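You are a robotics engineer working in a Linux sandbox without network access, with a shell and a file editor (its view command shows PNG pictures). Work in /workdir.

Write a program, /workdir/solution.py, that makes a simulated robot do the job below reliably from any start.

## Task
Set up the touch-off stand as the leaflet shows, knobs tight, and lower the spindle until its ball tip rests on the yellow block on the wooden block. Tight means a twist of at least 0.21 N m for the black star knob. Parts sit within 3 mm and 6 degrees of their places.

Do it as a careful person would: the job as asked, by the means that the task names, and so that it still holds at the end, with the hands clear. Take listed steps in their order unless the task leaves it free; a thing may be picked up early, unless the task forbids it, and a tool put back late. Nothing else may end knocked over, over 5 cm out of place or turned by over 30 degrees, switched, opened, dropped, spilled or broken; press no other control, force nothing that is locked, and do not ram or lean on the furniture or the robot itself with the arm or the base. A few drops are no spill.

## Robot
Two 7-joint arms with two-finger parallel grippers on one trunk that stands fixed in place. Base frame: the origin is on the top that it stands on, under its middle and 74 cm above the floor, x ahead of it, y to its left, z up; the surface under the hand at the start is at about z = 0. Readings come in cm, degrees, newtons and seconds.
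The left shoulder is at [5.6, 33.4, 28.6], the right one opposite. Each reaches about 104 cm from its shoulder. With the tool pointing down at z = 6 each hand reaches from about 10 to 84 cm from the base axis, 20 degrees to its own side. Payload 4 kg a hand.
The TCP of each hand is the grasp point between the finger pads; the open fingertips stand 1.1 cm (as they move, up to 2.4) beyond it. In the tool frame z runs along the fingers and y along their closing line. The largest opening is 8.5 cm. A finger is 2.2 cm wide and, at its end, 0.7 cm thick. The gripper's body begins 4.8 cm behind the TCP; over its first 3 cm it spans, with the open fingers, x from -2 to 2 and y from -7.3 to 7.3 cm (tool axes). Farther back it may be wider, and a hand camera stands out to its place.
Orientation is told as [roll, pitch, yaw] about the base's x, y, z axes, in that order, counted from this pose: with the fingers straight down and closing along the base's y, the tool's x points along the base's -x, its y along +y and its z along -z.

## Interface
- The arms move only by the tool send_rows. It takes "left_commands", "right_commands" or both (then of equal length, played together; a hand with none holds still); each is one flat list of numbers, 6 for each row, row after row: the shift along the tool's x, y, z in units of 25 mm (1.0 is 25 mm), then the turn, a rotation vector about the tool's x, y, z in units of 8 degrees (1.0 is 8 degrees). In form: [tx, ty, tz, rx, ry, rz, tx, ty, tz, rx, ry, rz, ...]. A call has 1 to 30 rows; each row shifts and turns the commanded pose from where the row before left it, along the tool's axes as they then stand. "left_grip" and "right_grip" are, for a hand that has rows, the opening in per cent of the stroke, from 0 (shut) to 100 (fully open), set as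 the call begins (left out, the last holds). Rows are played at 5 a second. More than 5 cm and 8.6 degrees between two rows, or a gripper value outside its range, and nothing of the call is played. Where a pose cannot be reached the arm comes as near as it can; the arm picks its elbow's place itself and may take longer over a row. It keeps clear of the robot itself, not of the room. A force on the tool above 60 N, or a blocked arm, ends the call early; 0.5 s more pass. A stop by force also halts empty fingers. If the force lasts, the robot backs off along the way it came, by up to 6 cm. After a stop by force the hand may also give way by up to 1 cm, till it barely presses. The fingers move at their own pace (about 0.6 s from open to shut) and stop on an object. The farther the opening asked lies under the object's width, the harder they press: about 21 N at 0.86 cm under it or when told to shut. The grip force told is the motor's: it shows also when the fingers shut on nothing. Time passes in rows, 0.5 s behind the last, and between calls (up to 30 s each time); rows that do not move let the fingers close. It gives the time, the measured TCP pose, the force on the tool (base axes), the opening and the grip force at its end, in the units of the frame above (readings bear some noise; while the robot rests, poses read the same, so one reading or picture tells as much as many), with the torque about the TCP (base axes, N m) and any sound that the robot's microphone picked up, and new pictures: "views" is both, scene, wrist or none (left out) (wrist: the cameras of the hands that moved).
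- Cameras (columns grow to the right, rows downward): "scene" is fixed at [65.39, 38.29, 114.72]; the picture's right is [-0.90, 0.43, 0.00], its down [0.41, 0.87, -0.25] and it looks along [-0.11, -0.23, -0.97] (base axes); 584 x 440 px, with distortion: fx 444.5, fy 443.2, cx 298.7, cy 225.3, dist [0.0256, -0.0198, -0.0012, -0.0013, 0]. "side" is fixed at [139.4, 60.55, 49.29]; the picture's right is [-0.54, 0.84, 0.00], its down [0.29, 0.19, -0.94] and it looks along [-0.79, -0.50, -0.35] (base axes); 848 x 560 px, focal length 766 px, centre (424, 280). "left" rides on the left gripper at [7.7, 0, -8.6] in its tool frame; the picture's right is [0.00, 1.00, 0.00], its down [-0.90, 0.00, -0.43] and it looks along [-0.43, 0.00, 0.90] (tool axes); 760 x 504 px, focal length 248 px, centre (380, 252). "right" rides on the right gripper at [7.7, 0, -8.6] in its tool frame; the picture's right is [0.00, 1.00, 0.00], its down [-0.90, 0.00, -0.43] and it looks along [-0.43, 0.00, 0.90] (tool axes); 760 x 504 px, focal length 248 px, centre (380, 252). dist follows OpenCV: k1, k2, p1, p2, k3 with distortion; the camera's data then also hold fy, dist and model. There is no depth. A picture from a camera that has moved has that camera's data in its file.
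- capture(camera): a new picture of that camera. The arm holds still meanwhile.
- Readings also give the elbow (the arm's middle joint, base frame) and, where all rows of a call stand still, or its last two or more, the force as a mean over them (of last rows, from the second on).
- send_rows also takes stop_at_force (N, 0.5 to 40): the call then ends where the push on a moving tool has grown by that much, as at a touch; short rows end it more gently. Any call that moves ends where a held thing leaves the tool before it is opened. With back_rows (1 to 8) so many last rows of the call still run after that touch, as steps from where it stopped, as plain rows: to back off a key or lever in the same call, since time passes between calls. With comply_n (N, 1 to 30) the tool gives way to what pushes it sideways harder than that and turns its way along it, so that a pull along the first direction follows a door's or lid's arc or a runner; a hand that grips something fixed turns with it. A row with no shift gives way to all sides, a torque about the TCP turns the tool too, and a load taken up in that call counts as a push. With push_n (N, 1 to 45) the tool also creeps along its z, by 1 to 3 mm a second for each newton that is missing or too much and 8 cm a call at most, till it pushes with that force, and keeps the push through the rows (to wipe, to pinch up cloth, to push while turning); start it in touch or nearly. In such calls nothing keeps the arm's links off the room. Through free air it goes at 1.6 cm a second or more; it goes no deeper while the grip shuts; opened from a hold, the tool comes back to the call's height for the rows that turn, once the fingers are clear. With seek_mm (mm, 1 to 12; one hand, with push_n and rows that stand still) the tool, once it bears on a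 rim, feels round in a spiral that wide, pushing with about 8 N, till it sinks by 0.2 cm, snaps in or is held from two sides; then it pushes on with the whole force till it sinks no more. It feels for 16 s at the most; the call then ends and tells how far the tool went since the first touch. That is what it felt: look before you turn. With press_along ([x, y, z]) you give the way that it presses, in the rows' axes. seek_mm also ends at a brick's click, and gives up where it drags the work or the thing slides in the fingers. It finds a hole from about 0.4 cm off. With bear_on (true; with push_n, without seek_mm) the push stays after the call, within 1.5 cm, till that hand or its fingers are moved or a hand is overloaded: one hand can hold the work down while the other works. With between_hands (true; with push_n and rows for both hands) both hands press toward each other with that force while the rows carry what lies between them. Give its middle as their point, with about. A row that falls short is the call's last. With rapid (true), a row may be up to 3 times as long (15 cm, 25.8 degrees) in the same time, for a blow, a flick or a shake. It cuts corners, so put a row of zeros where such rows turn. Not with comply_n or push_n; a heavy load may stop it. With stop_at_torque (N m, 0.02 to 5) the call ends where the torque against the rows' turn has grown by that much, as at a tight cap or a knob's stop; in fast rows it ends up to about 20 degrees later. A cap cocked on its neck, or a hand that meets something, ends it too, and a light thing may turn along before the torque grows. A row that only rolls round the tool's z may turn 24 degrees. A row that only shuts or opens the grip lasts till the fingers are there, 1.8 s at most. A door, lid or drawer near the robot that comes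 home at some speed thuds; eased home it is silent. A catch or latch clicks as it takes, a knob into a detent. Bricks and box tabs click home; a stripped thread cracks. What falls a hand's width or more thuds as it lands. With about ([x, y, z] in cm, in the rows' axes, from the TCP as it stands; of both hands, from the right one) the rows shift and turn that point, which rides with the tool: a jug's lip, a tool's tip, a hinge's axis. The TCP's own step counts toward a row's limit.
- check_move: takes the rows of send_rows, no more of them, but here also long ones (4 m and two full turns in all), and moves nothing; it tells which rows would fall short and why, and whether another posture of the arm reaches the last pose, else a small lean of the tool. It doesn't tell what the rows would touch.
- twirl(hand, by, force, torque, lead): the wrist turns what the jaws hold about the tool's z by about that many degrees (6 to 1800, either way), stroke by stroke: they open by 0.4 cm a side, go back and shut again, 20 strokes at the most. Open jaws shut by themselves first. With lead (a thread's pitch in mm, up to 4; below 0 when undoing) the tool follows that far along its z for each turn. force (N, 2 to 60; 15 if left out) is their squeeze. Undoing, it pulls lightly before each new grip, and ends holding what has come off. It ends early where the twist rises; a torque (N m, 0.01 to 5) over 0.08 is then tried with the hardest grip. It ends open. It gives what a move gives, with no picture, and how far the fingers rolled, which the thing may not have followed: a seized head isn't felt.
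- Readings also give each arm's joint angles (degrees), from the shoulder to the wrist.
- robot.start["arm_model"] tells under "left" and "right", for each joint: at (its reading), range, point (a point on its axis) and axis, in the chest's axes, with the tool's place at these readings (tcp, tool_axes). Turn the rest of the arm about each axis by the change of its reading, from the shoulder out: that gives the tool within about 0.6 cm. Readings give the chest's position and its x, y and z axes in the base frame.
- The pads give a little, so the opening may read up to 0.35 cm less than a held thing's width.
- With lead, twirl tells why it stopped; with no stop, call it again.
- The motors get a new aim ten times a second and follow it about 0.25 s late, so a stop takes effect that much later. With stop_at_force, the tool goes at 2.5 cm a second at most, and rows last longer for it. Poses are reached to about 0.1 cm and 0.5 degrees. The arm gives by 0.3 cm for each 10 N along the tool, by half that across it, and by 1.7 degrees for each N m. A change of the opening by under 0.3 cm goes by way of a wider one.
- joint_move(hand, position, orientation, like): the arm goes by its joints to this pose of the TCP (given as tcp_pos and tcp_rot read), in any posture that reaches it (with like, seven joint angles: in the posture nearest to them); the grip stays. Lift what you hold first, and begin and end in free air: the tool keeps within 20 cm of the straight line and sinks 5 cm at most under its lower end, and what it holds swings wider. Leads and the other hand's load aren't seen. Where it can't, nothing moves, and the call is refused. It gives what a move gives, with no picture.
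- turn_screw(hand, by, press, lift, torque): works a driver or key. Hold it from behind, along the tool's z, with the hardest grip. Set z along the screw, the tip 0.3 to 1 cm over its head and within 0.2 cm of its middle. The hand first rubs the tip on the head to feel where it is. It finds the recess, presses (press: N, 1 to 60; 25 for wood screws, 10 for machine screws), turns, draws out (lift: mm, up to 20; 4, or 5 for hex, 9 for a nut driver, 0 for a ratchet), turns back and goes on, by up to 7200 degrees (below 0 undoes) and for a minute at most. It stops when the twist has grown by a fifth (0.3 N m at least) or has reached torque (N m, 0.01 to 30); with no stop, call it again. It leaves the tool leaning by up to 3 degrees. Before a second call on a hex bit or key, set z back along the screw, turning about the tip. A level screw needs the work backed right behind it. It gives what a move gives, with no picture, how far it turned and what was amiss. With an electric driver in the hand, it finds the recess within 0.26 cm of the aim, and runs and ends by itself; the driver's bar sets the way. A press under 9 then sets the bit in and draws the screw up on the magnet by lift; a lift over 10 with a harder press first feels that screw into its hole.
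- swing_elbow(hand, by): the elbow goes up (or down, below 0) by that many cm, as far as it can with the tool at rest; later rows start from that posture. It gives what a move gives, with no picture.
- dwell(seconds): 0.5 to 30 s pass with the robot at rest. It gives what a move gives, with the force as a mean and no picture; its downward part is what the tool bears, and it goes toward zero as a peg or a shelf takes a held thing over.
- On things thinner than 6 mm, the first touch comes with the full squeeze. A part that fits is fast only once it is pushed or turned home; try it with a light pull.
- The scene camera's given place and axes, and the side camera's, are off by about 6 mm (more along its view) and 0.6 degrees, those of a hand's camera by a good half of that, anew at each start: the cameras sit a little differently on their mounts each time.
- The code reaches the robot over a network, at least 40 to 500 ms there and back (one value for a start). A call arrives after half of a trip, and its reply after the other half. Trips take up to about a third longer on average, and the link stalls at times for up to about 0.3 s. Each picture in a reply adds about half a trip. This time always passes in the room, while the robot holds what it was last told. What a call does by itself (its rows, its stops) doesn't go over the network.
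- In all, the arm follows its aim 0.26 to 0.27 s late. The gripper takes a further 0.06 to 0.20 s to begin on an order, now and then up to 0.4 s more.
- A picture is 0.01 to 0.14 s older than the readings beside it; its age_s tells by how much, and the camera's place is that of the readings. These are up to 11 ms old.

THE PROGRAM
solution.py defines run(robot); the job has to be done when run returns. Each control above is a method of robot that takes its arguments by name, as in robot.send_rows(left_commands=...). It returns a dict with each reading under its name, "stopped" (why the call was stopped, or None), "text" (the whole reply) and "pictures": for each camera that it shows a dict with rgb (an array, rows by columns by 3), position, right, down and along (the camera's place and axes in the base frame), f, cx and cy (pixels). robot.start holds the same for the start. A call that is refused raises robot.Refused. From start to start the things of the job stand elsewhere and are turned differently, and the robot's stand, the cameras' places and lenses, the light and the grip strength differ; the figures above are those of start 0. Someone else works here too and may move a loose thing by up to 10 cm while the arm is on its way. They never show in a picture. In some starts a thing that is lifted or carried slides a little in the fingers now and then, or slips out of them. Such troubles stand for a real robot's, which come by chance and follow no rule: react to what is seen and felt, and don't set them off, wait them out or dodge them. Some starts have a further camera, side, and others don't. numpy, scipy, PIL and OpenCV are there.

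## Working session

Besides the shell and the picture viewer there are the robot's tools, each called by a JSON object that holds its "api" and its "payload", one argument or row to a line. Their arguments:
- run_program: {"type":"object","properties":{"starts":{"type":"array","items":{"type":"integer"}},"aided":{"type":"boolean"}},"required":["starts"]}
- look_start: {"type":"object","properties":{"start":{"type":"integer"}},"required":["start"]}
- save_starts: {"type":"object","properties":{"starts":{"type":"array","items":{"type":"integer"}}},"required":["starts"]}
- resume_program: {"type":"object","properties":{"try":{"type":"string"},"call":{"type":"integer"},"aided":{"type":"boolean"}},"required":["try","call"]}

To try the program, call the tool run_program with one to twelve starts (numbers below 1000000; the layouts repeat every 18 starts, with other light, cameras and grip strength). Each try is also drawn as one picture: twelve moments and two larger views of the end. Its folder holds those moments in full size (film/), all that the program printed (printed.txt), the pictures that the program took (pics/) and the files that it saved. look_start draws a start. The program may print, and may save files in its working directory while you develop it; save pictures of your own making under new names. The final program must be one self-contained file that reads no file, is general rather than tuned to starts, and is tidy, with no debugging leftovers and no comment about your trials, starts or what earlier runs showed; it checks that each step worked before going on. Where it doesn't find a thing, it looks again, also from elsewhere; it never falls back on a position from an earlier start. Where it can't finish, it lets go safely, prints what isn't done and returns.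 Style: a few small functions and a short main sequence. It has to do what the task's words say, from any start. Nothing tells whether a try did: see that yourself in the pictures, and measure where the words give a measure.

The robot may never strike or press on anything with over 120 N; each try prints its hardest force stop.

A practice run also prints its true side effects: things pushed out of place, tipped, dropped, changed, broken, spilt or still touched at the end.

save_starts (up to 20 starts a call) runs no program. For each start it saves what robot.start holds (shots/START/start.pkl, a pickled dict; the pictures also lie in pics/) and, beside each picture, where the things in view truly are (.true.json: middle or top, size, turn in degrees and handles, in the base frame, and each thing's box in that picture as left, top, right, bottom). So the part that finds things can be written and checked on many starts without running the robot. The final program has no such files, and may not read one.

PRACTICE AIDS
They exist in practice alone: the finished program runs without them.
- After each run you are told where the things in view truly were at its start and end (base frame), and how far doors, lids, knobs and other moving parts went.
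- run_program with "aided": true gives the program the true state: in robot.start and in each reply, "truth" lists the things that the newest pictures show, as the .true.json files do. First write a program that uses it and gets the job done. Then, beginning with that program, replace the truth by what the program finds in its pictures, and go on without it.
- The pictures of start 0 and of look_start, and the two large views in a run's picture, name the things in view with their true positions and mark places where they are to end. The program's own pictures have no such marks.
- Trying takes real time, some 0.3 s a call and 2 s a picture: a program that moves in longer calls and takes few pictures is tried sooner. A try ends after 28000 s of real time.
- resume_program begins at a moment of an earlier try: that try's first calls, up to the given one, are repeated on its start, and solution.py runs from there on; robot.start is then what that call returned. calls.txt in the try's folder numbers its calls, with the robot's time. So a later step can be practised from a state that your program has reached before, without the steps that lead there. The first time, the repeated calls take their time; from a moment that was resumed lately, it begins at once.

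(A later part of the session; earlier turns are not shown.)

```bash
cd /workdir; cat src/h_work.py
```

```text
# ---------------------------------------------------------------- handling the parts

PITCH_MM, TWIST = 1.25, 0.3  # of the studs' thread; what the knobs are tightened to, in N m
NUDGES = (0, 0.14, -0.14)  # across the pads, for each go at a seat in one grip


def screw(arm, way, **limit):
    """Turn the knob between the fingers down (1) or up (-1) until something ends it. Returns the number of turns."""
    turns = 0
    for _ in range(4):
        stopped = arm.call("twirl", hand=arm.side, by=1080 * way, lead=PITCH_MM * way, force=20, **limit)
        turns += abs(arm.reply["fingers rolled"]) / 360
        if stopped:
            break
    return turns


def out_of_sight(room, arm, tool, part):
    """Whether something hides a part from the hand's camera, with the tool at this pose."""
    return room.hidden((tool @ arm.mount)[None, :3, 3], part.middle())[0] > 1


def pick(room, arm, part, grip, posture):
    """Go over a part, look at it closely, and lift it. A knob that is caught on its stud is undone first."""
    roomy = room.clearance(carried(arm.chain(posture)[2], hand_balls(STROKE, STROKE)), room.obstacles(arm)).min() > 0.5
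    hidden = out_of_sight(room, arm, arm.chain(posture)[2], part)
    if hidden:
        inspect(room, part)
    travel(room, arm, posture)
    if not hidden:
        arm.fingers(STROKE if roomy else grip.opening)
        study(room, part, room.view(arm.side))
    goal = part.nearest(part.pose, arm.pose @ inv(grip.pose)) @ grip.pose
    off = step_of(inv(arm.pose) @ shift(z=HOVER) @ goal)
    cost, _ = assess(room, arm, goal[None], grip.balls(0.1), room.obstacles(arm), HOVER)
    if norm(off[:3]) > 2.5 or norm(off[3:]) > 15 or cost[0] == np.inf:
        raise Trouble(f"the {part.name} needs another grip")
    with dip(arm, grip.opening):
        arm.fingers(grip.opening)
        if descend(arm, goal, [(HOVER, 1), (1.5, 0.5), (0.6, 0.25), (0, 0.15)], 8):
            raise Trouble(f"the hand met something over the {part.name}")
        arm.fingers(0)
        if abs(arm.opening - grip.width) > 0.45:
            part.lose()
            raise Trouble(f"the fingers missed the {part.name}")
        arm.hold(part, grip, goal @ inv(grip.pose))
        if part.shape is KNOB and part.middle()[2] > POST_TOP and arm.slide(shift(z=1) @ goal, 0.25, stop_at_force=8):
            screw(arm, -1)


def gauge(room, arm):
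    """Measure how the held part has slid between the pads: likeliest not at all, else down and about their line."""
    if out_of_sight(room, arm, arm.pose, arm.part):
        return
    part, view = arm.part, room.view(arm.side, depth=20)
    pattern, pads = Pattern(part.shape, view, view.clear), arm.pose @ shift(z=fingertip(arm.grip.width) - 1)
    axes = arm.pose @ turn("y", np.degrees(np.arctan2(arm.pose[2, 0], arm.pose[2, 2])))
    spins, whirl = (part.alike()[:4], 8) if part.shape is KNOB else ([UPRIGHT], 0.3)
    merit, spin = max(((refine(pattern, part.pose @ spin, np.r_[ASKEW[:5] / 50, whirl])[0], spin) for spin in spins), key=MERIT)
    found, trials = [(max(0.12, merit), part.pose)], [(0, 0, 0.3, 0.06), (0, 0.3, 0.3, 0.14)]
    if merit < (LIKELY if part.shape is SPINDLE else FAINT):
        trials += [(angle, 0.5, 0.5, 0.13 + abs(angle) / 1500) for angle in range(-75, 76, 15)]
    for angle, aside, down, doubt in trials:
        guess, slack = pads @ turn("y", angle) @ inv(pads) @ part.pose @ spin, np.array([aside, 0.05, down, 0.3, 4, whirl])
        for start in (guess, pattern.settle(guess, 2 * slack, axes)[1]):
            merit, pose = refine(pattern, start, slack, axes)
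            found.append((merit - doubt - 0.02 * (start is not guess), pose @ inv(spin)))
    arm.hold(part, arm.grip, max(found, key=MERIT)[1])


def carry(room, arm, targets, ease=0.15):
    """Carry the held part over the best of the targets. Returns that one, or None if none is in reach."""
    for _ in range(3):
        _, index, _, posture = cheapest(room, arm, targets, arm.grip.pose[None], 0, arm.grip.balls(ease))
        if index is None:
            return None
        travel(room, arm, posture)
        gauge(room, arm)
        tool = targets.poses[index] @ arm.grip.pose
        cost, _ = assess(room, arm, tool[None], arm.grip.balls(ease), room.obstacles(arm), targets.rise)
        if cost[0] + slant(tool[2, :3], targets.lean + 5) < np.inf:
            return targets.poses[index]


def lower(arm, goal, entry):
    """Lower the held part to a pose and a little beyond. Returns whether it came to bear on something."""
    return descend(arm, goal @ arm.grip.pose, [(entry + 2, 0.8), (entry + 0.9, 0.3), (entry + 0.4, 0.15), (-0.9, 0.25)], 6)


def lay_down(room, arm):
    """Lay the held part on a clear spot of the table or, with none in reach, put it down where the hand is."""
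    part = arm.part
    for ease in (0.15, 0.7):
        if (goal := carry(room, arm, free_places(room, arm, part), ease)) is not None:
            break
    else:
        goal = shift(z=-apply(part.pose, part.shape.points)[:, 2].min()) @ part.pose
    with dip(arm, arm.grip.opening):
        if lower(arm, goal, 0.5) and part.pose[2, 3] > goal[2, 3] + 1:
            part.missed.append(part.middle(goal))
            raise Trouble(f"something lies under the {part.name}")
        arm.part = None


def tighten(arm):
    """Press the knob between the fingers lightly on its stud, and screw it down all the way until it is tight."""
    arm.rows(np.zeros((5, 6)), push_n=2)
    if screw(arm, 1, torque=TWIST) < 4 or "torque asked for" not in (arm.reply["stopped"] or ""):
        raise Trouble("the knob did not screw down")


def insert(room, arm, goal):
    """Lower the held part into its seat, feel that it is home, and let go."""
    def height():
        return part.pose[2, 3] - goal[2, 3]

    part = arm.part
    goal = shift(*NUDGES[part.jams] * np.cross(arm.pose[:3, 1], [0, 0, 1])) @ goal
    if part.shape is KNOB:
        goal = shift(*(part.middle(goal) - part.middle())) @ part.pose
    with dip(arm, arm.grip.opening):
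        bears = lower(arm, goal, part.entry)
        if height() > part.play:
            gauge(room, arm)
        if part.play < height() < part.entry + 0.3 and part.shape not in (KNOB, BUSHING):
            arm.rows(np.zeros((3, 6)), push_n=8, seek_mm=4, press_along=(-arm.pose[2, :3]).tolist())
        if not bears or height() > part.play:
            part.jams += 1
            raise Trouble(f"the {part.name} did not come home")
        arm.part = None
        if part.shape is KNOB:
            tighten(arm)


def shows_seated(room, part, view):
    """Whether a view shows the part in its seat."""
    goal = room.stand.pose @ part.seat
    pattern = Pattern(part.shape, view, room.mask(view, part, apply(goal, part.shape.points)[:, 2].max()))
    merit, pose = refine(pattern, goal, ASKEW / 3)
    return merit > FAINT and norm(part.middle(pose) - part.middle(goal)) < 0.3 and tilt(pose[2, 2]) < 4


def confirm(room, arm, part):
    """See that the part just let go is in its seat, with more looks if need be. A knob has shown it by coming tight."""
    part.pose = room.stand.pose @ part.seat
    part.seated = (part.shape is KNOB or shows_seated(room, part, room.view(arm.side))
                   or any(shows_seated(room, part, look(room, [arm], part.middle(), 14)) for _ in range(2)))
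    if not part.seated:
        with suppress(Trouble):
            study(room, part, room.view(arm.side))
        raise Trouble(f"the {part.name} is not in its seat")


def fingertips(lean):
    """Poses of the shut hand that lean so much, with the fingertips just over the origin."""
    return shift(z=0.4 + 1.15 * abs(np.sin(np.radians(lean)))) @ turn("y", lean) @ DOWN @ shift(z=-fingertip(0))


def rake(room, arm, posture, start, end):
    """Set the shut fingertips down at one pose, draw them to another, and ease off."""
    travel(room, arm, posture)
    with dip(arm, 0):
        arm.fingers(0)
        if descend(arm, start, [(HOVER, 1), (2, 0.5), (0, 0.25)], 6):
            raise Trouble("the fingertips met something on their way down")
        arm.slide(end, 0.6, stop_at_force=15)
        arm.slide(shift(*unit((start - end)[:3, 3])) @ arm.pose, 0.3)


def drag(room, bridge):
    """Draw the bridge nearer to an arm, with the fingertips in its hole."""
    arm = min(room.arms, key=lambda arm: norm(arm.shoulder - bridge.middle()))
    balls, solids = hand_balls(0, 0), room.obstacles(arm, bridge)
    lean, across = grid(range(-50, 51, 5), (-0.5, 0, 0.5)).T
    tools = shift(across) @ fingertips(lean)
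    targets = Targets(None, shift(*bridge.middle()[:2]) @ turn("z", range(0, 360, 15)), np.zeros(24))
    cost, t, g, posture = cheapest(room, arm, targets, tools, 0, balls)
    if cost == np.inf:
        raise Trouble("the bridge is out of reach")
    start, upright = targets.poses[t] @ tools[[g, len(tools) // 2]]
    pulls = grid(range(-24, 25, 2), range(-24, 25, 2), [0])
    ways = shift(*np.moveaxis(np.linspace(0, pulls, 12), -1, 0))
    gaps = room.clearance(carried(ways @ shift(z=1.5) @ bridge.pose, bridge.shape.balls()), solids).min((0, 2))
    costs = (norm((bridge.middle() + pulls - arm.shoulder)[:, :2], axis=1) - 64).clip(0) + norm(pulls, axis=1) / 4
    costs += np.where(gaps > 0, 0, np.inf) + assess(room, arm, ways[-1] @ upright, balls, solids, HOVER)[0]
    rake(room, arm, posture, start, ways[-1, costs.argmin()] @ upright)
    bridge.pose = shift(*(arm.pose - upright)[:2, 3]) @ bridge.pose


def shove(room, part):
    """Push a part a little way toward open ground."""
    points, balls, plans = apply(part.pose, part.shape.points[::5]), hand_balls(0, 0), []
    heading, reach = grid(range(0, 360, 15), (3, 7)).T
    ways = turn("z", heading)[:, :3, 0]
    behind = ((part.middle() - points) @ ways.T).max(0) + 1.7
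    stages = np.linspace(-behind, reach + 1.7 - behind, 4)[..., None] * ways + [*part.middle()[:2], points[:, 2].min()]
    path = points + (np.linspace(0, reach, 6)[..., None] * ways + [0, 0, 0.3])[:, :, None]
    barred = np.where(room.space(path, part).min((0, 2)) < -0.3, np.inf, RANDOM.random(len(ways)))
    yaw, lean, raised = grid(range(0, 360, 30), range(-60, 61, 20), (0, 1)).T
    tools = shift(z=raised) @ turn("z", yaw) @ fingertips(lean)
    for arm in room.arms:
        costs = barred + spot_costs(room, arm, part, part.middle() * [1, 1, 0] + reach[:, None] * ways)
        for way in np.argsort(costs)[:np.isfinite(costs).sum()]:
            poses = shift(*stages[:, way].T)[:, None] @ tools
            extra, postures = assess(room, arm, poses[0], balls, room.obstacles(arm), HOVER)
            for stage in poses[1:]:
                live = np.isfinite(extra)
                extra[live] += assess(room, arm, stage[live], balls, room.obstacles(arm, part), HOVER)[0] / 3
            best = (extra := extra + slant(tools[:, 2, :3], 70) + raised).argmin()
            if extra[best] < np.inf:
                plans.append((costs[way] + extra[best], arm, postures[best], *poses[[0, -1], best], reach[way] * ways[way]))
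                break
    if not plans:
        part.dismiss()
        raise Trouble(f"the {part.name} cannot be got at as it lies")
    _, *plan, push = min(plans, key=itemgetter(0))
    rake(room, *plan)
    part.pose = shift(*push) @ part.pose
    part.lose()


def fetch(room, part, aims):
    """Pick a part up for the first of the aims that some grip allows. Returns whether there is such a grip."""
    for aim, spare in itertools.product(aims, (1.8, 0.9)):
        if plan := choose_grip(room, part, aim, spare):
            arm, grip, posture = plan
            pick(room, arm, part, grip, posture)
            return True
    return False


def make_reachable(room, part):
    """For a part that no grip suits: look closer, then draw it nearer, take a neighbour away or push it clear."""
    inspect(room, part)
    points = apply(part.pose, part.shape.points)
    gaps = {other: other.shape.distance(apply(inv(other.pose), points)).min() for other in room.loose(part)}
    neighbours = [other for other in sorted(gaps, key=gaps.get) if gaps[other] < 6]
    if part.shape is BRIDGE and min(norm((arm.shoulder - part.middle())[:2]) for arm in room.arms) > 68:
        drag(room, part)
    elif not (fetch(room, part, (seat, free_places)) or any(fetch(room, other, [free_places]) for other in neighbours)):
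        shove(room, part)


def set_in(room, arm, part):
    """Take the held part to its seat. Returns whether this grip allows that. One that slips there may fall home."""
    try:
        if (goal := carry(room, arm, seat(room, arm, part, 5))) is None:
            return False
        insert(room, arm, goal)
    except Slip:
        if part.shape is KNOB or norm((part.last - room.stand.middle())[:2]) > 3:
            raise
    confirm(room, arm, part)
    return True


def advance(room, part):
    """Take the next step toward seating a part."""
    arm = next((arm for arm in room.arms if arm.part), None)
    on_plate = [other for other in room.loose(part)
                if (abs(apply(inv(room.stand.pose) @ other.pose, other.shape.points))[:, :2] < [13, 5.5]).all(1).any()]
    if arm:
        if not (arm.part is part and part.jams < len(NUDGES) and set_in(room, arm, part)):
            arm.part.jams = 0
            lay_down(room, arm)
    elif part.pose is None:
        search(room, part)
    elif not (any(fetch(room, other, [free_places]) for other in on_plate) or fetch(room, part, (seat, free_places))):
        make_reachable(room, part)


# ---------------------------------------------------------------- the job


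def attempt(step, *arguments, tries=3):
    """Repeat a step until it works; a picture or a plan that makes no sense fails it too. Returns its result, or None."""
    for _ in range(tries):
        try:
            return step(*arguments)
        except (Trouble, ValueError, cv2.error) as trouble:
            print(trouble)


def take_stock(room):
    """Find the stand, measure it with both hands' cameras and find the parts. Returns whether that worked."""
    views = attempt(find_stand, room, room.robot.start["pictures"], tries=1) or attempt(find_stand, room, {})
    if views:
        arms = sorted(room.arms, key=lambda arm: -norm(arm.shoulder - room.stand.middle()))
        close = [view for arm in arms for view in attempt(calibrate, room, arm, tries=2) or []]
        if close:
            measure_leaflet(room, close)
            find(room, room.parts, close + views)
    return any(arm.calibrated for arm in room.arms)


def install(room, part):
    for _ in range(40):
        attempt(advance, room, part, tries=1)
        if part.seated or part.searches > 1:
            break
    return part.seated


def withdraw(room):
    """Lay down whatever is still held and take both hands clear."""
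    for arm in room.arms:
        if arm.part:
            attempt(lay_down, room, arm)
    for arm in room.arms:
        attempt(park, room, arm)


def run(robot):
    room = Room(robot)
    if take_stock(room):
        all(install(room, part) for part in room.parts)
    withdraw(room)
    undone = [part.name for part in room.parts if not part.seated]
    print("Not in place: " + ", ".join(undone) if undone else "The stand is set up and the spindle rests on the block.")
```

```bash
cd /workdir; sed -n 160,200p src/a_geom.py; cat src/b_models.py; sed -n 1,105p src/d_arm.py
```

```text
            rows.append(np.reshape([(*(corner + r * normal + [x, y]), z, 0, 0, 1) for z in heights], (-1, 6)))
        rows = np.vstack(rows)
        sight = rows[:, None, :3] + unit(eye - rows[:, None, :3]) * np.geomspace(0.1, self.radius, 16)[:, None]
        return rows[self.distance(sight).min(1) > -0.012]

    def cast(self, eyes, count):
        """Rays from each eye at and around the shape: a point on each, and its colour ('around' for a near miss)."""
        pad = 0.5 + self.radius / 12
        spread = np.arange(count)[:, None] * [0.8192, 0.6710, 0.5497] % 1
        aims = self.low - pad + spread * (self.high - self.low + 2 * pad)
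        rays = unit(aims - eyes[:, None])
        points = aims - rays * (((aims - self.middle) * rays).sum(-1, keepdims=True) + self.radius)
        nearest = np.inf
        for _ in range(20):
            gap = np.clip(self.distance(points), 0, self.radius)
            points, nearest = points + rays * gap[..., None], np.minimum(nearest, gap)
        touched = (self.distances(points) < 0.06) & ~self.hollow
        colours = self.colours[len(self.colours) - 1 - touched[..., ::-1].argmax(-1)]
        hit = nearest < 0.05
        return np.where(hit[..., None], points, aims), np.where(hit, colours, np.where(nearest > 0.07, "around", "any"))

    def balls(self):
        """Balls (x, y, z, radius, margin) that fill the shape's box."""
        cells = np.ceil((self.high - self.low) / 1.8)
        size = (self.high - self.low) / cells
        centres = self.low + size * (grid(*map(np.arange, cells)) + 0.5)
        return np.c_[centres, np.tile([norm(size) / 2.5, 0], (len(centres), 1))]

    def moved(self, pose, axes, steps):
        """The pose after steps along and about the axes of another pose, laid through the shape's middle."""
        pivot = axes.copy()
        pivot[:3, 3] = apply(pose, self.middle[None])[0]
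        return pivot @ motion(steps) @ inv(pivot) @ pose


# ---------------------------------------------------------------- the things of the job

PLATE_TOP, PIN_X, POST_X, POST_TOP = 1.4, 4.7, 8.8, 11.75
STAND = Shape(
    slab("plate", 0, PLATE_TOP, 13.5, 6, 0.2),
    slab("yellow", PLATE_TOP - 0.02, PLATE_TOP + 0.003, 6.05, 0.7, 0.02, y=-4.95),
    *[slab("white", PLATE_TOP - 0.02, PLATE_TOP, 0.43, x=12.3 * i, y=4.8 * j) for i in BOTH for j in BOTH],
    *[slab("any", PLATE_TOP, PLATE_TOP + 1.3, 0.42, x=PIN_X * i) for i in BOTH],
    *[slab("cream", PLATE_TOP, POST_TOP, 1.2, x=POST_X * i) for i in BOTH],
    *[slab("steel", POST_TOP, POST_TOP + 1.2, 0.59, x=POST_X * i) for i in BOTH],
    *[slab("steel", POST_TOP, POST_TOP + 2.55, 0.35, x=POST_X * i) for i in BOTH])
HOLDER = Shape(slab("white", 0, 0.6, 4.15, 3, 0.3), slab("white", 0.6, 8, 2.65), slab("hole", 1, 10, 1.95))
LEAFLET = Shape(slab("any", -7, -0.1, 21, 14.85, 0.02), slab("white", -0.1, 0, 21, 14.85, 0.02))
WOOD = Shape(slab("wood", 0, 3.6, 6, 2.7, 0.2), slab("steel", 3.6, 4.1, 5.98, 2.68, 0.2),
             slab("wood", 3.5, 3.6, 3.08, 2.08, 0.05), slab("hole", 3.6, 6, 3.08, 2.08, 0.05),
             *[slab("hole", -2, 6, 0.48, x=PIN_X * i) for i in BOTH])
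YELLOW = Shape(slab("yellow", 0, 1.73, 3, 2, 0.6), slab("any", 1.7, 2.39, 2.6, 1.6, 0.45),
               slab("yellow", 2.38, 2.39, 2.6, 1.6, 0.45), slab("yellow", 2.39, 2.394, 2.15, 1.2, 0.5),
               slab("yellow", 2.394, 2.398, 1.92, 0.97, 0.3))
BRIDGE = Shape(slab("blue", 0, 1.6, 10.28, 2.68, 0.2), slab("hole", -2, 4, 2.2),
               *[slab("hole", -2, 4, 0.66, x=POST_X * i) for i in BOTH])
BUSHING = Shape(slab("yellow", 0, 2.2, 2.13), slab("yellow", 2.2, 3.1, 2.52), slab("hole", -2, 5, 1.88),
                slab("hole", 2.95, 5, 2.04))
KNOB = Shape(slab("brass", 0, 1.3, 0.9), slab("black", 1.3, 2.3, 1.36), slab("hole", -1, 0.4, 0.42),
             *[slab("black", 1.3, 2.3, 0.44, x=x, y=y) for x, y in 1.16 * turn("z", range(0, 360, 60))[:, :2, 0]])
SPINDLE = Shape(slab("red", 0.05, 0.58, 0.3), slab("any", 0.5, 2.2, 0.1), slab("black", 2.2, 3.25, 0.81),
                slab("any", 3.25, 4.2, 1.25), slab("mirror", 4.2, 11.17, 1.8), slab("red", 9.8, 10.58, 1.82),
                slab("black", 11.17, 12.72, 1.81))


POLE = [(Shape(slab("any", 0, 5, 5.6), slab("any", 5, 12, 4), slab("any", 7.3, 10.2, 8.7, 2.7, 1, x=-1.5)), shift()),
        (Shape(slab("any", 0, 80, 2.6)), shift(z=10) @ turn("y", -10.5))]
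UPRIGHT, ON_END, ON_SIDE, INVERTED = turn("y", 0), turn("y", 90), turn("x", 90), turn("y", 180)


def resting(shape, *turns):
    """Poses of the shape, turned in these ways, that lie on the plane z = 0 with its middle over the origin."""
    return np.array([shift(*-apply(way, shape.middle[None])[0, :2], -apply(way, shape.points)[:, 2].min()) @ way
                     for way in turns])


@dataclass(eq=False)
class Thing:
    name: str
    shape: Shape
    colours: str  # the colours to look for
    rests: np.ndarray  # the ways it can lie; each needs no fewer turnings than the one before
    holds: list = ()  # where to grip it: a frame with y along the closing line, the width there, and a cost
    symmetry: int = 2  # so many turns about its z look alike
    seat: np.ndarray = None  # its place on the stand
    entry: float = 0  # how far over its seat it may first touch
    fall: float = 0  # how far over its seat it is let go
    play: float = 0.25  # and by how much more it may be
    lean: float = 40  # how far from straight down the hand may lean there
    pose: np.ndarray = None  # None while it is not known where it is
    seated: bool = False
    jams: int = 0  # how often it has not come home in the present grip
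    searches: int = 0  # how often the whole table was searched for it in vain
    last: np.ndarray = None  # where it was when it was lost
    missed: list = field(default_factory=list)  # places where it seemed to be and was not

    def middle(self, pose=None):
        return apply(self.pose if pose is None else pose, self.shape.middle[None])[..., 0, :]

    def covers(self, point):
        """Whether a point lies in the thing or hard by it."""
        return self.pose is not None and self.shape.boxes(apply(inv(self.pose), point[None]), 1.1)[0]

    def lose(self):
        self.last, self.pose = self.middle(), None

    def dismiss(self):
        """Lose the thing, and be wary of seeing it at this place again."""
        self.missed.append(self.middle())
        self.lose()

    def doubt(self, pose):
        """How much less a sighting counts if it is an unusual one, or one that has misled before."""
        at, tumbled = self.middle(pose), pose[2, :3] @ self.rests[0, 2, :3] < 0.7
        misled = 0.15 * sum(norm(at - spot) < 3 for spot in self.missed)
        if self.last is None:
            return misled + 0.1 * tumbled
        return misled + 0.03 * tumbled + 0.07 * (at[2] > POST_TOP) + np.clip(norm((at - self.last)[:2]) / 300 - 0.06, 0, 0.12)

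    def alike(self):
        return turn("z", np.arange(self.symmetry) * 360 / self.symmetry)

    def nearest(self, pose, wanted):
        """Of the poses that look like this one, the nearest to the wanted one."""
        return min(pose @ self.alike(), key=lambda each: norm((each - wanted)[:3, :3]))


def parts_in_order():
    """The loose parts in the leaflet's order."""
    def knob(name, x):
        return Thing(name, KNOB, "black brass", resting(KNOB, UPRIGHT, *turn("y", [65, 90]) @ turn("z", 30), INVERTED),
                     [(shift(z=1.85), 3.1, 0), (shift(z=0.4), 1.8, 4), (shift(z=1.8) @ turn("x", 35), 3.3, 20)], 24,
                     shift(x, 0, 13.4), entry=1, fall=0.75, play=0.5, lean=1)

    return [
        Thing("wooden block", WOOD, "wood", resting(WOOD, UPRIGHT, ON_END, ON_SIDE, INVERTED),
              [(shift(z=2.9), 5.4, 0), (shift(1.8, 0, 2.9), 5.4, 0.3), (shift(z=2.05) @ ON_SIDE, 4.1, 4)], 2,
              shift(z=PLATE_TOP), entry=1.3),
        Thing("yellow block", YELLOW, "yellow", resting(YELLOW, UPRIGHT, ON_SIDE, ON_END, INVERTED),
              [(shift(z=1.35), 4, 0), (shift(z=1.35) @ turn("z", 90), 6, 0)], 2, shift(z=5), entry=0.5,
              play=0.33),
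        Thing("bridge", BRIDGE, "blue", resting(BRIDGE, UPRIGHT),
              [(shift(z=0.95), 5.36, 0), (shift(2, 0, 0.95), 5.36, 0.6)], 2, shift(z=11.8), entry=2.6),
        knob("first knob", -POST_X), knob("second knob", POST_X),
        Thing("bushing", BUSHING, "yellow", resting(BUSHING, UPRIGHT, turn("y", 80), INVERTED),
              [(shift(z=2.65), 5.05, 0), (shift(z=0.8), 4.26, 4)], 24, shift(z=11.2), entry=2.2, fall=0.7, play=0.7),
        Thing("spindle", SPINDLE, "red", resting(SPINDLE, ON_END, INVERTED),
              [(shift(z=9.2), 3.6, 0), (shift(z=10.6), 3.6, 1), (shift(z=6.4), 3.6, 4)], 24,
              shift(z=7.4), entry=7, lean=100)]
# ---------------------------------------------------------------- the arms

UPPER_ARM, FOREARM, HAND = 42.08, 31.44, 30.95
LIMITS = np.array([168, 120, 168, 142, 168, 113, 168])
SWIVELS = np.array([0, -20, 20, -45, 45])
DOWN = turn("y", 180)  # the tool with its fingers straight down
STROKE = 8.5
LINK_BALLS = np.array([(0, 0, -back, 6, 1.5) for back in np.linspace(0, 28, 5)])
ARM_SHAPES = [Shape(slab("any", -28.6, 0, 5.5)), Shape(slab("any", -UPPER_ARM - 6, 6, 7)),
              Shape(slab("any", -FOREARM, 6, 7)), Shape(slab("any", -HAND, -16, 6.5), slab("any", -16, 2.5, 9))]


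def fingertip(width):
    """How far the fingertips stand beyond the TCP at this opening."""
    return np.sqrt(5.75 ** 2 - (3.7 - (STROKE - width) / 2) ** 2) - 3.3


def hand_balls(width, opening):
    """Balls (x, y, z, radius, margin) that fill the hand, with its fingers anywhere from the opening to the width."""
    y, z = opening / 2, fingertip(width)
    half = [(x, y + 0.35, z - back, 0.35, 0.1) for x in (-0.8, 0, 0.8) for back in (0.3, 1.1)]
    half += [(x, y + 0.65, z - back, 0.65, 0.1) for x in (-0.5, 0.5) for back in (2, 3.1)]
    half += [(x, *at, 1.2, 0.3) for x in (-0.7, 0.7) for at in np.linspace((y + 1.7, z - 4.9), (5.5, -9.2), 4)]
    half += [(x, *at, 0.55, 0.05) for x in (-1.3, 0, 1.3)
             for at in np.linspace((width / 2 + 0.77, z - 4.45), (1.32, -7.75), 7)[:4]]
    half += [(0, 2, -6.8, 2, 0.3), (0, 2, -9, 2.1, 0.3), (5.5, 2.3, -14.5, 2.4, 0.6)]
    middle = [(0, 0, -6.8, 2, 0.3), (-3.7, 0, -9, 1.9, 0.4), (-3.7, 0, -11, 1.9, 0.4), (8.2, 0, -9.6, 1.8, 0.5),
              (5.5, 0, -11.5, 1.6, 0.5), (0, 0, -12.5, 4.1, 0.5), (0, 0, -16, 4.1, 0.5), (0, 0, -20, 4.8, 1),
              (0, 0, -25, 5.5, 1), (0, 0, -HAND, 6, 1)]
    return np.vstack([half, np.multiply(half, [1, -1, 1, 1, 1]), middle])


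def carried(poses, balls):
    """The balls as they lie at each of the poses."""
    centres = apply(poses, balls[:, :3])
    return np.concatenate([centres, np.broadcast_to(balls[:, 3:], centres.shape[:-1] + (2,))], -1)


def swing(pose):
    """The angles about z, y and z of a rotation; of the two answers, both, the second with a negative middle angle."""
    sign = np.reshape(BOTH[::-1], (2,) + (1,) * (pose.ndim - 2))
    return np.degrees(np.stack([np.arctan2(sign * pose[..., 1, 2], sign * pose[..., 0, 2]),
                                sign * np.arccos(np.clip(pose[..., 2, 2], -1, 1)),
                                np.arctan2(sign * pose[..., 2, 1], -sign * pose[..., 2, 0])], -1))


@dataclass
class Grip:
    pose: np.ndarray  # of the tool, in the part's frame
    width: float
    opening: float  # of the fingers as they come and go

    def balls(self, ease=0.0):
        """The hand's balls, with their margins eased by so much."""
        return hand_balls(self.width, self.opening) - [0, 0, 0, 0, ease]


class Arm:
    """One arm: its model, its latest readings and the calls that move it."""

    def __init__(self, robot, side):
        self.robot, self.side, self.reply = robot, side, robot.start
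        self.shoulder = np.array([6, 33 if side == "left" else -33, 28.57])
        self.signs = np.array([-1, 1, 1, 1, 1, 1, 1] if side == "left" else [1, 1, -1, 1, -1, 1, -1])
        self.mount = inv(self.pose) @ camera_pose(robot.start["pictures"][side])  # how the hand's camera sits
        self.calibrated = False
        self.shunned = []  # postures that it found no way to
        self.part = self.grip = None  # what it holds, and how

    def read(self, name):
        return np.array(self.reply[f"{self.side}_{name}"], float)

    @property
    def pose(self):
        roll, pitch, yaw = self.read("tcp_rot")
        return shift(*self.read("tcp_pos")) @ turn("z", yaw) @ turn("y", pitch) @ turn("x", roll) @ DOWN

    @property
    def joints(self):
        return self.read("joint angles") * self.signs

    @property
    def opening(self):
        return float(np.clip(self.read("grip_width"), 0, STROKE))

    def chain(self, joints):
        """The poses of elbow, wrist and tool for postures."""
        a, b, c, d, e, f, g = np.moveaxis(joints, -1, 0)
        elbow = shift(*self.shoulder) @ turn("z", a) @ turn("y", b) @ turn("z", c) @ shift(z=UPPER_ARM)
        wrist = elbow @ turn("y", d) @ shift(z=FOREARM)
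        return elbow, wrist, wrist @ turn("z", e) @ turn("y", f) @ turn("z", g + 180) @ shift(z=HAND)

    def links(self, joints):
        """The balls of upper arm and forearm for postures."""
        return np.concatenate([carried(end, LINK_BALLS) for end in self.chain(joints)[:2]], -2)

    def solids(self, joints):
        return list(zip(ARM_SHAPES, (shift(*self.shoulder), *self.chain(joints))))

    def parked(self):
        """A posture high up and close to the arm's base."""
        return np.array([-12 * np.sign(self.shoulder[1]), -10, 0, 55, 0, 108, np.clip(self.joints[6], -150, 150)])

    def postures(self, poses):
        """For each tool pose and each swivel of the elbow the joint angles, or NaN where out of reach."""
```

```bash
cd /workdir; cat src/c_view.py; cat tmp/tail.py; cat tmp/mock.py
```

```text
# ---------------------------------------------------------------- seeing

# The ranges of hue, saturation and log brightness (against the table's) in which each colour lies.
COLOURS = {"table": [(-175, -125, 0.115, 0.32, -1.1, 3)], "blue": [(110, 165, 0.25, 3, -3, 3)],
           "yellow": [(-100, -63, 0.36, 3, -3, 3)], "wood": [(-54, -25, 0.3, 0.9, -3, 3)],
           "red": [(-18, 8, 0.45, 3, -3, 3)], "plate": [(-22, 10, 0.11, 0.33, -3, 3)],
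           "cream": [(-88, -58, 0.16, 0.29, -0.5, 3)], "steel": [(-180, 180, 0, 0.09, -3, 3)],
           "white": [(-180, 180, 0, 0.13, 0, 3)], "brass": [(-100, -63, 0.36, 3, -3, 3), (-180, 180, 0, 0.4, 0.45, 3)],
           "black": [(-180, 180, 0, 0.1, -4, -0.1), (-180, 180, 0, 0.3, -4, -1.5)]}
GREY = np.array([0.17, 0.1, 0], np.float32)  # a neutral tone against the table's green


def camera_pose(picture):
    return np.vstack([np.transpose([picture[key] for key in ("right", "down", "along", "position")]), [0, 0, 0, 1]])


class View:
    """A picture with its camera's pose. Pixels that show the robot's balls (rows of x, y, z, radius) are left out."""

    def __init__(self, picture, pose, balls):
        self.pose = pose
        self.focal = np.array([picture["f"], picture.get("fy", picture["f"])])
        self.centre = np.array([picture["cx"], picture["cy"]]) - 0.5
        rgb = np.ascontiguousarray(picture["rgb"][..., :3], np.uint8)
        if "dist" in picture:
            lens = np.vstack([np.c_[np.diag(self.focal), self.centre], [0, 0, 1]])
            rgb = cv2.undistort(rgb, lens, np.array(picture["dist"], float))
        self.rgb = cv2.GaussianBlur(rgb.astype(np.float32), (0, 0), 0.6)
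        self.clear = cv2.copyMakeBorder(np.ones_like(rgb[4:-4, 4:-4, 0]), 4, 4, 4, 4, cv2.BORDER_CONSTANT)
        ring = outline(1, 1, 1, 0.5)[0]
        for *centre, radius in balls:
            ray = unit(centre - self.pose[:3, 3])
            across = unit(np.cross(ray, self.pose[:3, 0] + 0.01))
            self.cover(self.clear, centre + (radius * 1.1 + 0.1) * ring @ [across, np.cross(ray, across)])
        self.likeness = self.sort_colours()

    def sort_colours(self):
        """For each colour, how much each pixel is like it. The greenest large part of the table is the standard."""
        red, green, blue = np.moveaxis(np.log(self.rgb + 4), 2, 0)
        tone = np.dstack([red - green, blue - green, green])
        at = self.pixels(grid(range(6, 90, 2), range(-42, 42, 2), [0]))
        sample = tone[at][self.clear[at] > 0]
        if len(sample) < 60:
            sample = np.array([[-0.14, -0.15, 4.75]], np.float32)
        greenness = sample[:, :2].sum(1)
        tone -= np.median(sample[abs(greenness - np.quantile(greenness, 0.25, method="lower")) < 0.07], 0) + GREY
        u, v, light = np.moveaxis(tone, 2, 0)
        hue, strength = np.degrees(np.arctan2(v, u)), np.hypot(u, v)
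        return {colour: np.max([1 - abs(hue - hue.clip(h0, h1)) * strength / 3.5 - abs(light - light.clip(l0, l1)) / 0.35
                                - abs(strength - strength.clip(s0, s1)) / (0.05 + s0 / 4)
                                for h0, h1, s0, s1, l0, l1 in ranges], 0, initial=0) for colour, ranges in COLOURS.items()}

    def cover(self, mask, points):
        """Blank the outline of these points in a mask."""
        points = points[apply(inv(self.pose), points)[:, 2] > 1]
        if len(points) > 2:
            cv2.fillConvexPoly(mask, cv2.convexHull(self.project(points).round().astype(np.int32)), 0)

    def project(self, points, mount=np.eye(4)):
        seen = apply(inv(self.pose @ mount), points)
        at = seen[..., :2] / np.maximum(seen[..., 2:], 0.5) * self.focal + self.centre
        return np.where(seen[..., 2:] > 0.5, at, -99)

    def pixels(self, points):
        """Row and column of each point; those outside the picture fall on its blanked border."""
        at = np.clip(self.project(points) + 0.5, 0, np.array(self.clear.shape[::-1]) - 1).astype(int)
        return at[..., 1], at[..., 0]

    def match(self, shape, pose, mount, reach):
        """Edge points of the shape, the nearest strong edge within reach (cm) across each, and that direction."""
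        edges = shape.edges((inv(pose) @ self.pose @ mount)[:3, 3])
        at = self.project(apply(pose, edges[:, :3]), mount)
        across = unit(self.project(apply(pose, edges[:, :3] + 0.02 * edges[:, 3:]), mount) - at)[:, ::-1] * [1, -1]
        reach = max(1.6, reach * self.focal[0] / norm(pose[:3, 3] - self.pose[:3, 3]))
        steps = np.arange(-reach - 1, reach + 1.01, 1 / 3)
        line = (at[:, None] + across[:, None] * steps[:, None]).astype(np.float32)
        shown = cv2.remap(self.clear, line, None, cv2.INTER_NEAREST).all(1)
        colours = cv2.remap(self.rgb, line, None, cv2.INTER_CUBIC)
        slope = norm(colours[:, 4:] - colours[:, :-4], axis=2)
        before, here, after = slope[:, :-2], slope[:, 1:-1], slope[:, 2:]
        merit = here * (here > before) * (here >= after) * (here > 5) * np.exp(-(steps[3:-3] / reach) ** 2)
        offset = steps[3:-3] + (before - after) / np.minimum(6 * (before - 2 * here + after), -1e-6)
        offset = offset[np.arange(len(at)), merit.argmax(1)]
        good = shown & (merit.max(1) > 0)
        return edges[good, :3], (at + across * offset[:, None])[good], across[good], reach, shown.sum()


class Pattern:
    """Scores poses of a shape, from -1 to 1, by the colours that a view shows on and around it."""

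    def __init__(self, shape, view, mask):
        self.shape, self.view, self.mask = shape, view, mask
        self.least = 0.35 if shape is LEAFLET else 0.75  # the share that has to show for a full score
        colours, like = sorted(set(shape.colours) & set(COLOURS)), view.likeness
        self.labels = np.array(colours + ["around"])
        ground = np.max([like[colour] for colour in ("table", "plate", "blue") if colour not in colours], 0)
        around = ground - np.max([like[colour] for colour in colours], 0)
        self.evidence = np.array([like[colour] - ground for colour in colours] + [around]) * mask

    def scores(self, poses, count=240):
        """Scores for rows of poses; each row is taken to show the side that its first pose shows."""
        points, colours = self.shape.cast((inv(poses[:, 0]) @ self.view.pose)[:, :3, 3], count)
        member = colours[..., None] == self.labels
        weight = (member / np.sqrt(member.sum(1, keepdims=True) + 8)).sum(2)
        weight = np.stack([weight * ~member[..., -1], weight * member[..., -1]], -1)
        weight /= weight.sum(1, keepdims=True) + 1e-9
        at = self.view.pixels(apply(poses, points[:, None]))
        seen, shown = self.evidence[(member.argmax(2)[:, None], *at)] @ weight, self.mask[at] @ weight
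        return seen / np.maximum(shown, self.least) @ [0.6, 0.4]

    def settle(self, pose, slack, axes=np.eye(4)):
        """The score and the best pose within about slack along and about the axes."""
        for scale in (1, 0.5, 0.25, 0.12):
            steps = np.vstack([np.zeros(6), RANDOM.normal(size=(300, 6)) * slack * scale])
            scores = self.scores(self.shape.moved(pose, axes, steps)[None], 600)[0]
            pose = self.shape.moved(pose, axes, steps[np.argsort(-scores)[:5]].mean(0))
        return scores.max(), pose

    def spots(self, colours, low, high, count):
        """The places that show most of the colours with bare ground around, on the level from corner low to high."""
        def blurred(labels, scale):
            values = self.evidence[np.isin(self.labels, labels)].max(0, initial=0)[self.view.pixels(spots)]
            width = scale * float(np.sort(self.shape.high - self.shape.low)[1])
            return cv2.GaussianBlur(values.reshape(len(xs), len(ys)), (0, 0), width, borderType=cv2.BORDER_CONSTANT)

        xs, ys = (np.arange(low[k], high[k], 0.5) for k in (0, 1))
        spots = grid(xs, ys, [low[2]])
        shown = (blurred(colours.split(), 0.67) * (blurred("around", 1.7) + 0.05)).ravel()
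        for _ in range(count):
            if shown.max() > 0.015:
                yield spots[shown.argmax(), :2]
                shown[norm(spots - spots[shown.argmax()], axis=1) < self.shape.radius + 1] = 0

    def search(self, rests, spots, level):
        """Scores and poses of the ways to lie on a level that suit each of the spots best."""
        rests = np.vstack([rests, turn("z", 180) @ rests[abs(rests[:, 2, 2]) < 0.99]])
        ways = (turn("z", range(0, 180, 15))[:, None] @ rests).reshape(-1, 4, 4)
        reach = self.shape.radius / 2
        offsets = np.vstack([[0, 0], grid(*[np.linspace(-reach, reach, 8)] * 2)])
        for spot in spots:
            poses = shift(*(spot + offsets).T, level) @ ways[:, None]
            scores = self.scores(poses).reshape(-1, len(rests), len(offsets))
            for k in np.flatnonzero(scores.max((0, 2)) > max(0.2, scores.max() - 0.15)):
                yaw, at = np.unravel_index(scores[:, k].argmax(), scores[:, k].shape)
                yield self.settle(poses[yaw * len(rests) + k, at], np.array([reach / 4] * 2 + [0, 0, 0, 7]))


def fit(shape, pose, views, slack, axes=np.eye(4), mount_slack=(0,) * 6, reach=0.3):
    """Fit a pose, and perhaps the camera's mount, to the edges in the views.

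    slack says how far the shape may shift along and turn about the axes. Returns the pose, the change of the mount
    and the share of the edges that were met."""
    slack, x = np.r_[slack, mount_slack], np.zeros(12)
    free = np.flatnonzero(slack)

    def placed(x):
        return shape.moved(pose, axes, x[:6] * slack[:6]), motion(x[6:] * slack[6:])

    def misses(x):
        body, mount = placed(x)
        return np.concatenate([((view.project(apply(body, points), mount) - at) * across).sum(1)
                               for view, (points, at, across, _, _) in zip(views, matches)])

    for reach in np.geomspace(reach, 0.08, 7):
        matches = [view.match(shape, *placed(x), reach) for view in views]
        width = np.concatenate([np.full(len(match[0]), match[3] / 3) for match in matches])
        for _ in range(3):
            miss = misses(x)
            rate = np.transpose([(misses(x + 1e-4 * np.eye(12)[k]) - miss) / 1e-4 for k in free])
            weight = 0.05 / (width ** 2 + miss ** 2)
            x[free] -= np.linalg.solve(rate.T * weight @ rate + np.eye(len(free)), rate.T @ (weight * miss) + x[free])
    return *placed(x), (abs(misses(x)) < 0.8).sum() / (sum(match[4] for match in matches) + 10)




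# ================= development tail
import pickle as _pickle, time as _time, traceback as _tb
np.set_printoptions(precision=2, suppress=True, linewidth=200)
_print = print
def print(*a, **k):
    with open("dev.txt", "a") as f: _print(*a, file=f)
    if not str(a[0]).startswith(" "): _print(*a)
_LOG = []; _CAP = [800, 2600]
class _Rec:
    def __init__(s, robot):
        s.r, s.start, s.Refused, s.clock, s.t0, s.truth = robot, robot.start, robot.Refused, 0, _time.time(), robot.start.get("truth")
        _LOG.append(("start", {}, s.strip(robot.start)))
    def strip(s, r):
        return {**r, "pictures": {c: {k: v for k, v in p.items() if k != "rgb"} for c, p in r.get("pictures", {}).items()}}
    def __getattr__(s, name):
        def f(**k):
            if len(_LOG) > _CAP[0] or s.clock > _CAP[1]: raise RuntimeError('development cap')
            try: r = getattr(s.r, name)(**k)
            except s.Refused as e:
                _LOG.append((name, k, str(e))); print("      REFUSED", len(_LOG) - 1, name, e); raise
            _LOG.append((name, k, s.strip(r))); s.clock = r.get("clock", s.clock); s.truth = r.get("truth") or s.truth
            h = k.get("hand") or ("left" if "left_commands" in k else "right")
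            odd = [l for l in r.get("text", "").split("\n") if "sound" in l or "heard" in l]
            if name == "twirl": print("      twirl", len(_LOG) - 1, r.get("fingers rolled"), r.get("strokes"), r["stopped"], r[h + "_tcp_pos"], r[h + "_joint angles"], odd)
            elif r.get("stopped") or odd: print("      stop", len(_LOG) - 1, name, r.get("stopped", "")and r["stopped"][:70], r.get(h + "_tcp_pos"), r.get(h + "_contact_force"), r.get(h + "_moment"), odd)
            if name == "joint_move" and not r["stopped"]:
                d = abs(np.array(r[h + "_joint angles"]) - k["like"]).max()
                if d > 8: print("      posture differs", len(_LOG) - 1, np.round(k["like"]), r[h + "_joint angles"])
            return r
        return f
_R = [None]
def _say(*a): print(f"  [{len(_LOG) - 1} t{_R[0].clock:.0f}/{_time.time() - _R[0].t0:.0f}]", *a, flush=True)
def _true(part):
    key = {"wooden block": "wood", "yellow block": "yellow"}.get(part.name, part.name.split()[-1])
    ts = [t for t in _R[0].truth or [] if key in t["name"]]
    if not ts or part.pose is None: return ""
    t = min(ts, key=lambda t: norm(part.middle() - t["centre"]))
    return f"err {part.middle() - t['centre']} true tilt {t['tilt']}"
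def _wrap(name, after):
    f = globals()[name]
    def g(*a, **k):
        pre = a[1].grip.pose if name == "gauge" else None
        r = f(*a, **k); after(r, *a, **({"pre": pre} if name == "gauge" else {})); return r
    globals()[name] = g
_M = []
_wrap("refine", lambda r, *a: _M.append(r))
def _top(n): return " ".join(f"{m:.2f}" for m, _ in _M[-n:])
_wrap("calibrate", lambda r, room, arm: _say("calibrated", arm.side, step_of(room.stand.pose).round(3).tolist(), step_of(arm.mount)))
_wrap("take_stock", lambda r, room: _say("stock", room.table.tolist(), [(p.name[:4], None if p.pose is None else p.middle().round(1).tolist()) for p in room.parts + [room.leaflet]]) or [_say("   ", p.name, _true(p)) for p in room.parts])
_wrap("recognise", lambda r, room, part, view, thorough: thorough and _say("recognise", part.name, f"merit {r[0]:.2f} shown {r[2]:.2f} moved", part.middle(r[1]) - part.middle(), f"tilt {tilt(r[1][2, 2]):.0f}"))
_wrap("study", lambda r, room, part, view: _say("study", part.name, part.middle(), _true(part)))
_wrap("measure_leaflet", lambda r, room, views: _say("leaflet", apply(room.leaflet.pose, np.array([[0, 0, 0.]]))[0] + 2.18 * unit(room.leaflet.pose[:3, 1] * [1, 1, 0]), np.degrees(np.arctan2(*room.leaflet.pose[1::-1, 0])).round(1), [(t["centre"], t["yaw"]) for t in _R[0].start.get("truth") or [] if "leaflet" in t["name"]]))
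_wrap("pick", lambda r, room, arm, part, grip, q: _say("picked", part.name, arm.side, f"tilt {tilt(-arm.pose[2, 2]):.0f} width {arm.opening} off", step_of(inv(grip.pose) @ arm.grip.pose)))
_wrap("gauge", lambda r, room, arm, pre: _say("gauge", _top(5), "slid", apply(inv(arm.grip.pose), arm.part.shape.middle[None])[0] - apply(inv(pre), arm.part.shape.middle[None])[0], f"ry {step_of(inv(arm.grip.pose) @ pre)[4]:.1f}", _true(arm.part)))
_wrap("lower", lambda r, arm, goal, entry: _say("lowered", f"{r} off", step_of(inv(goal) @ arm.part.pose), f"tool tilt {tilt(-arm.pose[2, 2]):.0f}"))
_wrap("shows_seated", lambda r, room, part, view: _say("seated?", part.name, r, _top(1), step_of(inv(room.stand.pose @ part.seat) @ _M[-1][1]), _true(part)))
for _n in ("drag", "shove", "make_reachable"): _wrap(_n, lambda r, *a, _n=_n: _say(_n, "done"))
_wrap("lay_down", lambda r, room, arm: _say("laid down"))
_wrap("search", lambda r, room, part: _say("found", part.name, part.middle(), f"tilt {tilt(part.pose[2, 2]):.0f}", _true(part)))
_wrap("install", lambda r, room, part: _say("== installed", part.name, r, f"cpu {_time.process_time():.0f}"))
#CHAOS
_run = run
def run(robot):
    _R[0] = _Rec(robot); _say("begin", _time.strftime("%H:%M:%S"), list(robot.start["pictures"]))
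    try: _run(_R[0])
    except Exception: _tb.print_exc(); print(_tb.format_exc())
    finally: _say("end", _time.strftime("%H:%M:%S")); _pickle.dump(_LOG, open("log.pkl", "wb"))
exec(open('/workdir/tmp/dev.py').read())
import copy
VERBOSE='-v' in sys.argv
class Mock:
    class Refused(Exception): pass
    def __init__(s,i):
        s.start=start(i); s.world=true_room(Still(i),i); s.clock=0; s.hops=0; s.pics=0; s.turns=0; s.gap=9
        s.q={a.side:a.joints for a in s.world.arms}; s.T={a.side:a.pose for a in s.world.arms}; s.w={'left':8.5,'right':8.5}; s.held={}
        s.A={a.side:a for a in s.world.arms}
    def reply(s,stopped=None,**k):
        r=dict(stopped=stopped,**k)
        for h,a in s.A.items():
            r[h+'_tcp_pos']=s.T[h][:3,3]; r[h+'_joint angles']=s.q[h]*a.signs; r[h+'_grip_width']=s.w[h]
            with warnings.catch_warnings(action='ignore'): r[h+'_tcp_rot']=Rotation.from_matrix((s.T[h]@DOWN)[:3,:3]).as_euler('xyz',degrees=True)
        return r
    def place(s,h,T):
        s.T[h]=T
        if h in s.held: p,rel=s.held[h]; p.pose=T@rel
    def joint_move(s,hand,position,orientation,like):
        q=np.array(like)*s.A[hand].signs; dt=abs(q-s.q[hand]).max()/20+.9; s.clock+=dt; s.hops+=1
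        s.q[hand]=q; s.place(hand,s.A[hand].chain(q)[2])
        if VERBOSE: print('      hop',hand,q.round().astype(int),s.T[hand][:3,3].round(),'%.0fs'%dt)
        return s.reply()
    def twirl(s,hand,by,**k):
        s.held.pop(hand,None); s.w[hand]=4.4; s.turns+=1; s.clock+=88; assert by>0
        return s.reply(None if s.turns%2 else 'the torque asked for',**{'fingers rolled':by})
    def send_rows(s,stop_at_force=None,**k):
        h='left' if 'left_commands' in k else 'right'; rows=np.reshape(k[h+'_commands'],(-1,6))*[2.5,2.5,2.5,8,8,8]
        assert len(rows)<=30 and norm(rows[:,:3],axis=1).max()<5 and norm(rows[:,3:],axis=1).max()<8.6
        s.clock+=.7+max(len(rows)*.2,norm(rows[:,:3],axis=1).sum()/2.5*bool(stop_at_force))
        if h+'_grip' in k:
            s.w_before=s.w[h]; s.w[h]=k[h+"_grip"]*.085
            if s.w[h]>0:
                p=s.held.pop(h,[None])[0]
                if p and apply(p.pose,p.shape.points)[:,2].min()>3 and norm((p.pose-s.world.stand.pose@p.seat)[:3,3])>1: p.pose=shift(z=-apply(p.pose,p.shape.points)[:,2].min())@p.pose
            elif s.w_before>0:
                best=0
                for p in s.world.parts:
                    if norm(p.middle()-s.T[h][:3,3])>12: continue
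                    rel=inv(p.pose)@s.T[h]
                    for w in np.arange(s.w_before,max(1,best),-.05):
                        hit=[p.shape.distance(apply(rel,grid(np.linspace(-1.05,1.05,9),[k*w/2],fingertip(w)-np.arange(0.03,3.7,.2)))).min()<0 for k in BOTH]
                        if any(hit):
                            s.w[h]=best=w; s.held[h]=p,inv(rel)
                            if VERBOSE: print('      contact',p.name,w)
                            break
        if not rows.any(): return s.reply()
        for row in rows:
            T=s.T[h]@motion(row); qs=s.A[h].postures(T); ok=~np.isnan(qs).any(1)
            if not ok.any(): print('      SHORT',h,T[:3,3],s.q[h]); return s.reply()
            s.q[h]=qs[ok][abs(qs[ok]-s.q[h]).max(1).argmin()]; down=T[2,3]<s.T[h][2,3]; s.place(h,T)
            if h in s.held and down:
                p=s.held[h][0]; S=s.world.stand.pose@p.seat; low=apply(p.pose,p.shape.points)[:,2].min()
                floor=S[2,3]+p.fall if norm((p.pose-S)[:2,3])<.3 and p.pose[2,2]>.99 else 0
                if low<floor: s.place(h,shift(z=floor-low)@T); return s.reply('force')
            b=s.world.parts[2]
            if s.w[h]==0:
                tip=(T@shift(z=fingertip(0)))[:3,3]; d=tip[:2]-b.middle()[:2]
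                if tip[2]<1.7 and 1<norm(d)<2.2: b.pose=shift(*(d-unit(d)))@b.pose
                elif not down and abs(row[:3]@T[2,:3])<.05 and h not in s.held:
                    for p in s.world.loose():
                        if p is b and norm(d)<2.2: continue
                        way=unit(T[:3,:3]@row[:3])*[1,1,0]
                        for _ in range(30):
                            if p.shape.distance(apply(inv(p.pose),tip[None]+[0,0,.3]))[0]>.7: break
                            p.pose=shift(*.1*way)@p.pose
                        if (abs(apply(inv(s.world.stand.pose)@p.pose,p.shape.points))[:,:2]>[13.5,6]).any(1).all(): p.pose=shift(z=-apply(p.pose,p.shape.points)[:,2].min())@p.pose
        return s.reply()
def view(room,camera,picture=None,depth=0): room.robot.pics+=picture is None
Room.view=view
def study(room,part,view):
    t=room.robot.world.parts[room.parts.index(part)]; near=norm(t.middle()-part.middle())<3; part.pose=t.pose.copy()
    for p in room.loose(): p.pose=room.robot.world.parts[room.parts.index(p)].pose.copy()
    if not near: raise Trouble('moved')
def find(room,things,views,least=0):
    for p,t in zip(room.parts,room.robot.world.parts):
        if p.pose is None: p.pose=t.pose.copy()
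def gauge(room,arm): room.robot.pics+=1
def shows_seated(room,part,view):
    t=room.robot.world.parts[room.parts.index(part)]; return norm((t.pose-room.stand.pose@part.seat)[:3,3])<1
def find_stand(room,pictures):
    w=room.robot.world; room.stand.pose,room.leaflet.pose,room.table,room.wall=w.stand.pose,w.leaflet.pose,w.table,w.wall; return [None]*3
def measure_leaflet(*a): pass
def calibrate(room,arm):
    x, y, _ = room.stand.pose[:3, 3] - arm.shoulder
    yaws = np.degrees(np.arctan2(y, x)) + 180 - np.copysign(90, arm.joints[6]) * np.array([1, 0, -1])
    points = apply(room.stand.pose, grid((-9, 0, 9), [0], [0]))
    views = [look(room, [arm], point, 22, (yaw - 10, yaw, yaw + 10)) for point, yaw in zip(points, yaws)]
    arm.calibrated=True; return views
def traced(name):
    f=globals()[name]
    def g(room,*a):
        if name=='pick': T=a[0].chain(a[3])[2]; print(f"    pick {a[1].name} {a[0].side} tilt {tilt(-T[2,2]):.0f} t={room.robot.clock:.0f}")
        elif name=='insert': print(f"    insert tilt {tilt(-a[0].pose[2,2]):.0f}",a[0].joints.round().astype(int))
        else: print('   ',name)
        r=f(room,*a)
        if name in ('drag','shove'): print('     ->',room.robot.world.parts[room.parts.index(a[0])].middle())
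        return r
    globals()[name]=g
for n in ('lay_down','drag','shove','make_reachable','search')+('pick','insert')*(VERBOSE or '-p' in sys.argv): traced(n)
_ch=cheapest; _cg=choose_grip; _C=[]
def cheapest(*a): r=_ch(*a); _C.append(r[0]); return r
def choose_grip(room,part,aim,spare):
    _C.clear(); t0=time.process_time(); r=_cg(room,part,aim,spare)
    if '-c' in sys.argv: print('       grip',part.name,aim.__name__,spare,np.array(_C),'%.0fs'%(time.process_time()-t0))
    return r
if __name__=='__main__':
  for i in [int(a) for a in sys.argv[1:] if a[0]!='-']:
    m=Mock(i); t0=time.process_time(); print('start',i); run(m); print(f'  clock {m.clock:.0f} hops {m.hops} pics {m.pics} cpu {time.process_time()-t0:.0f}',flush=True)
```

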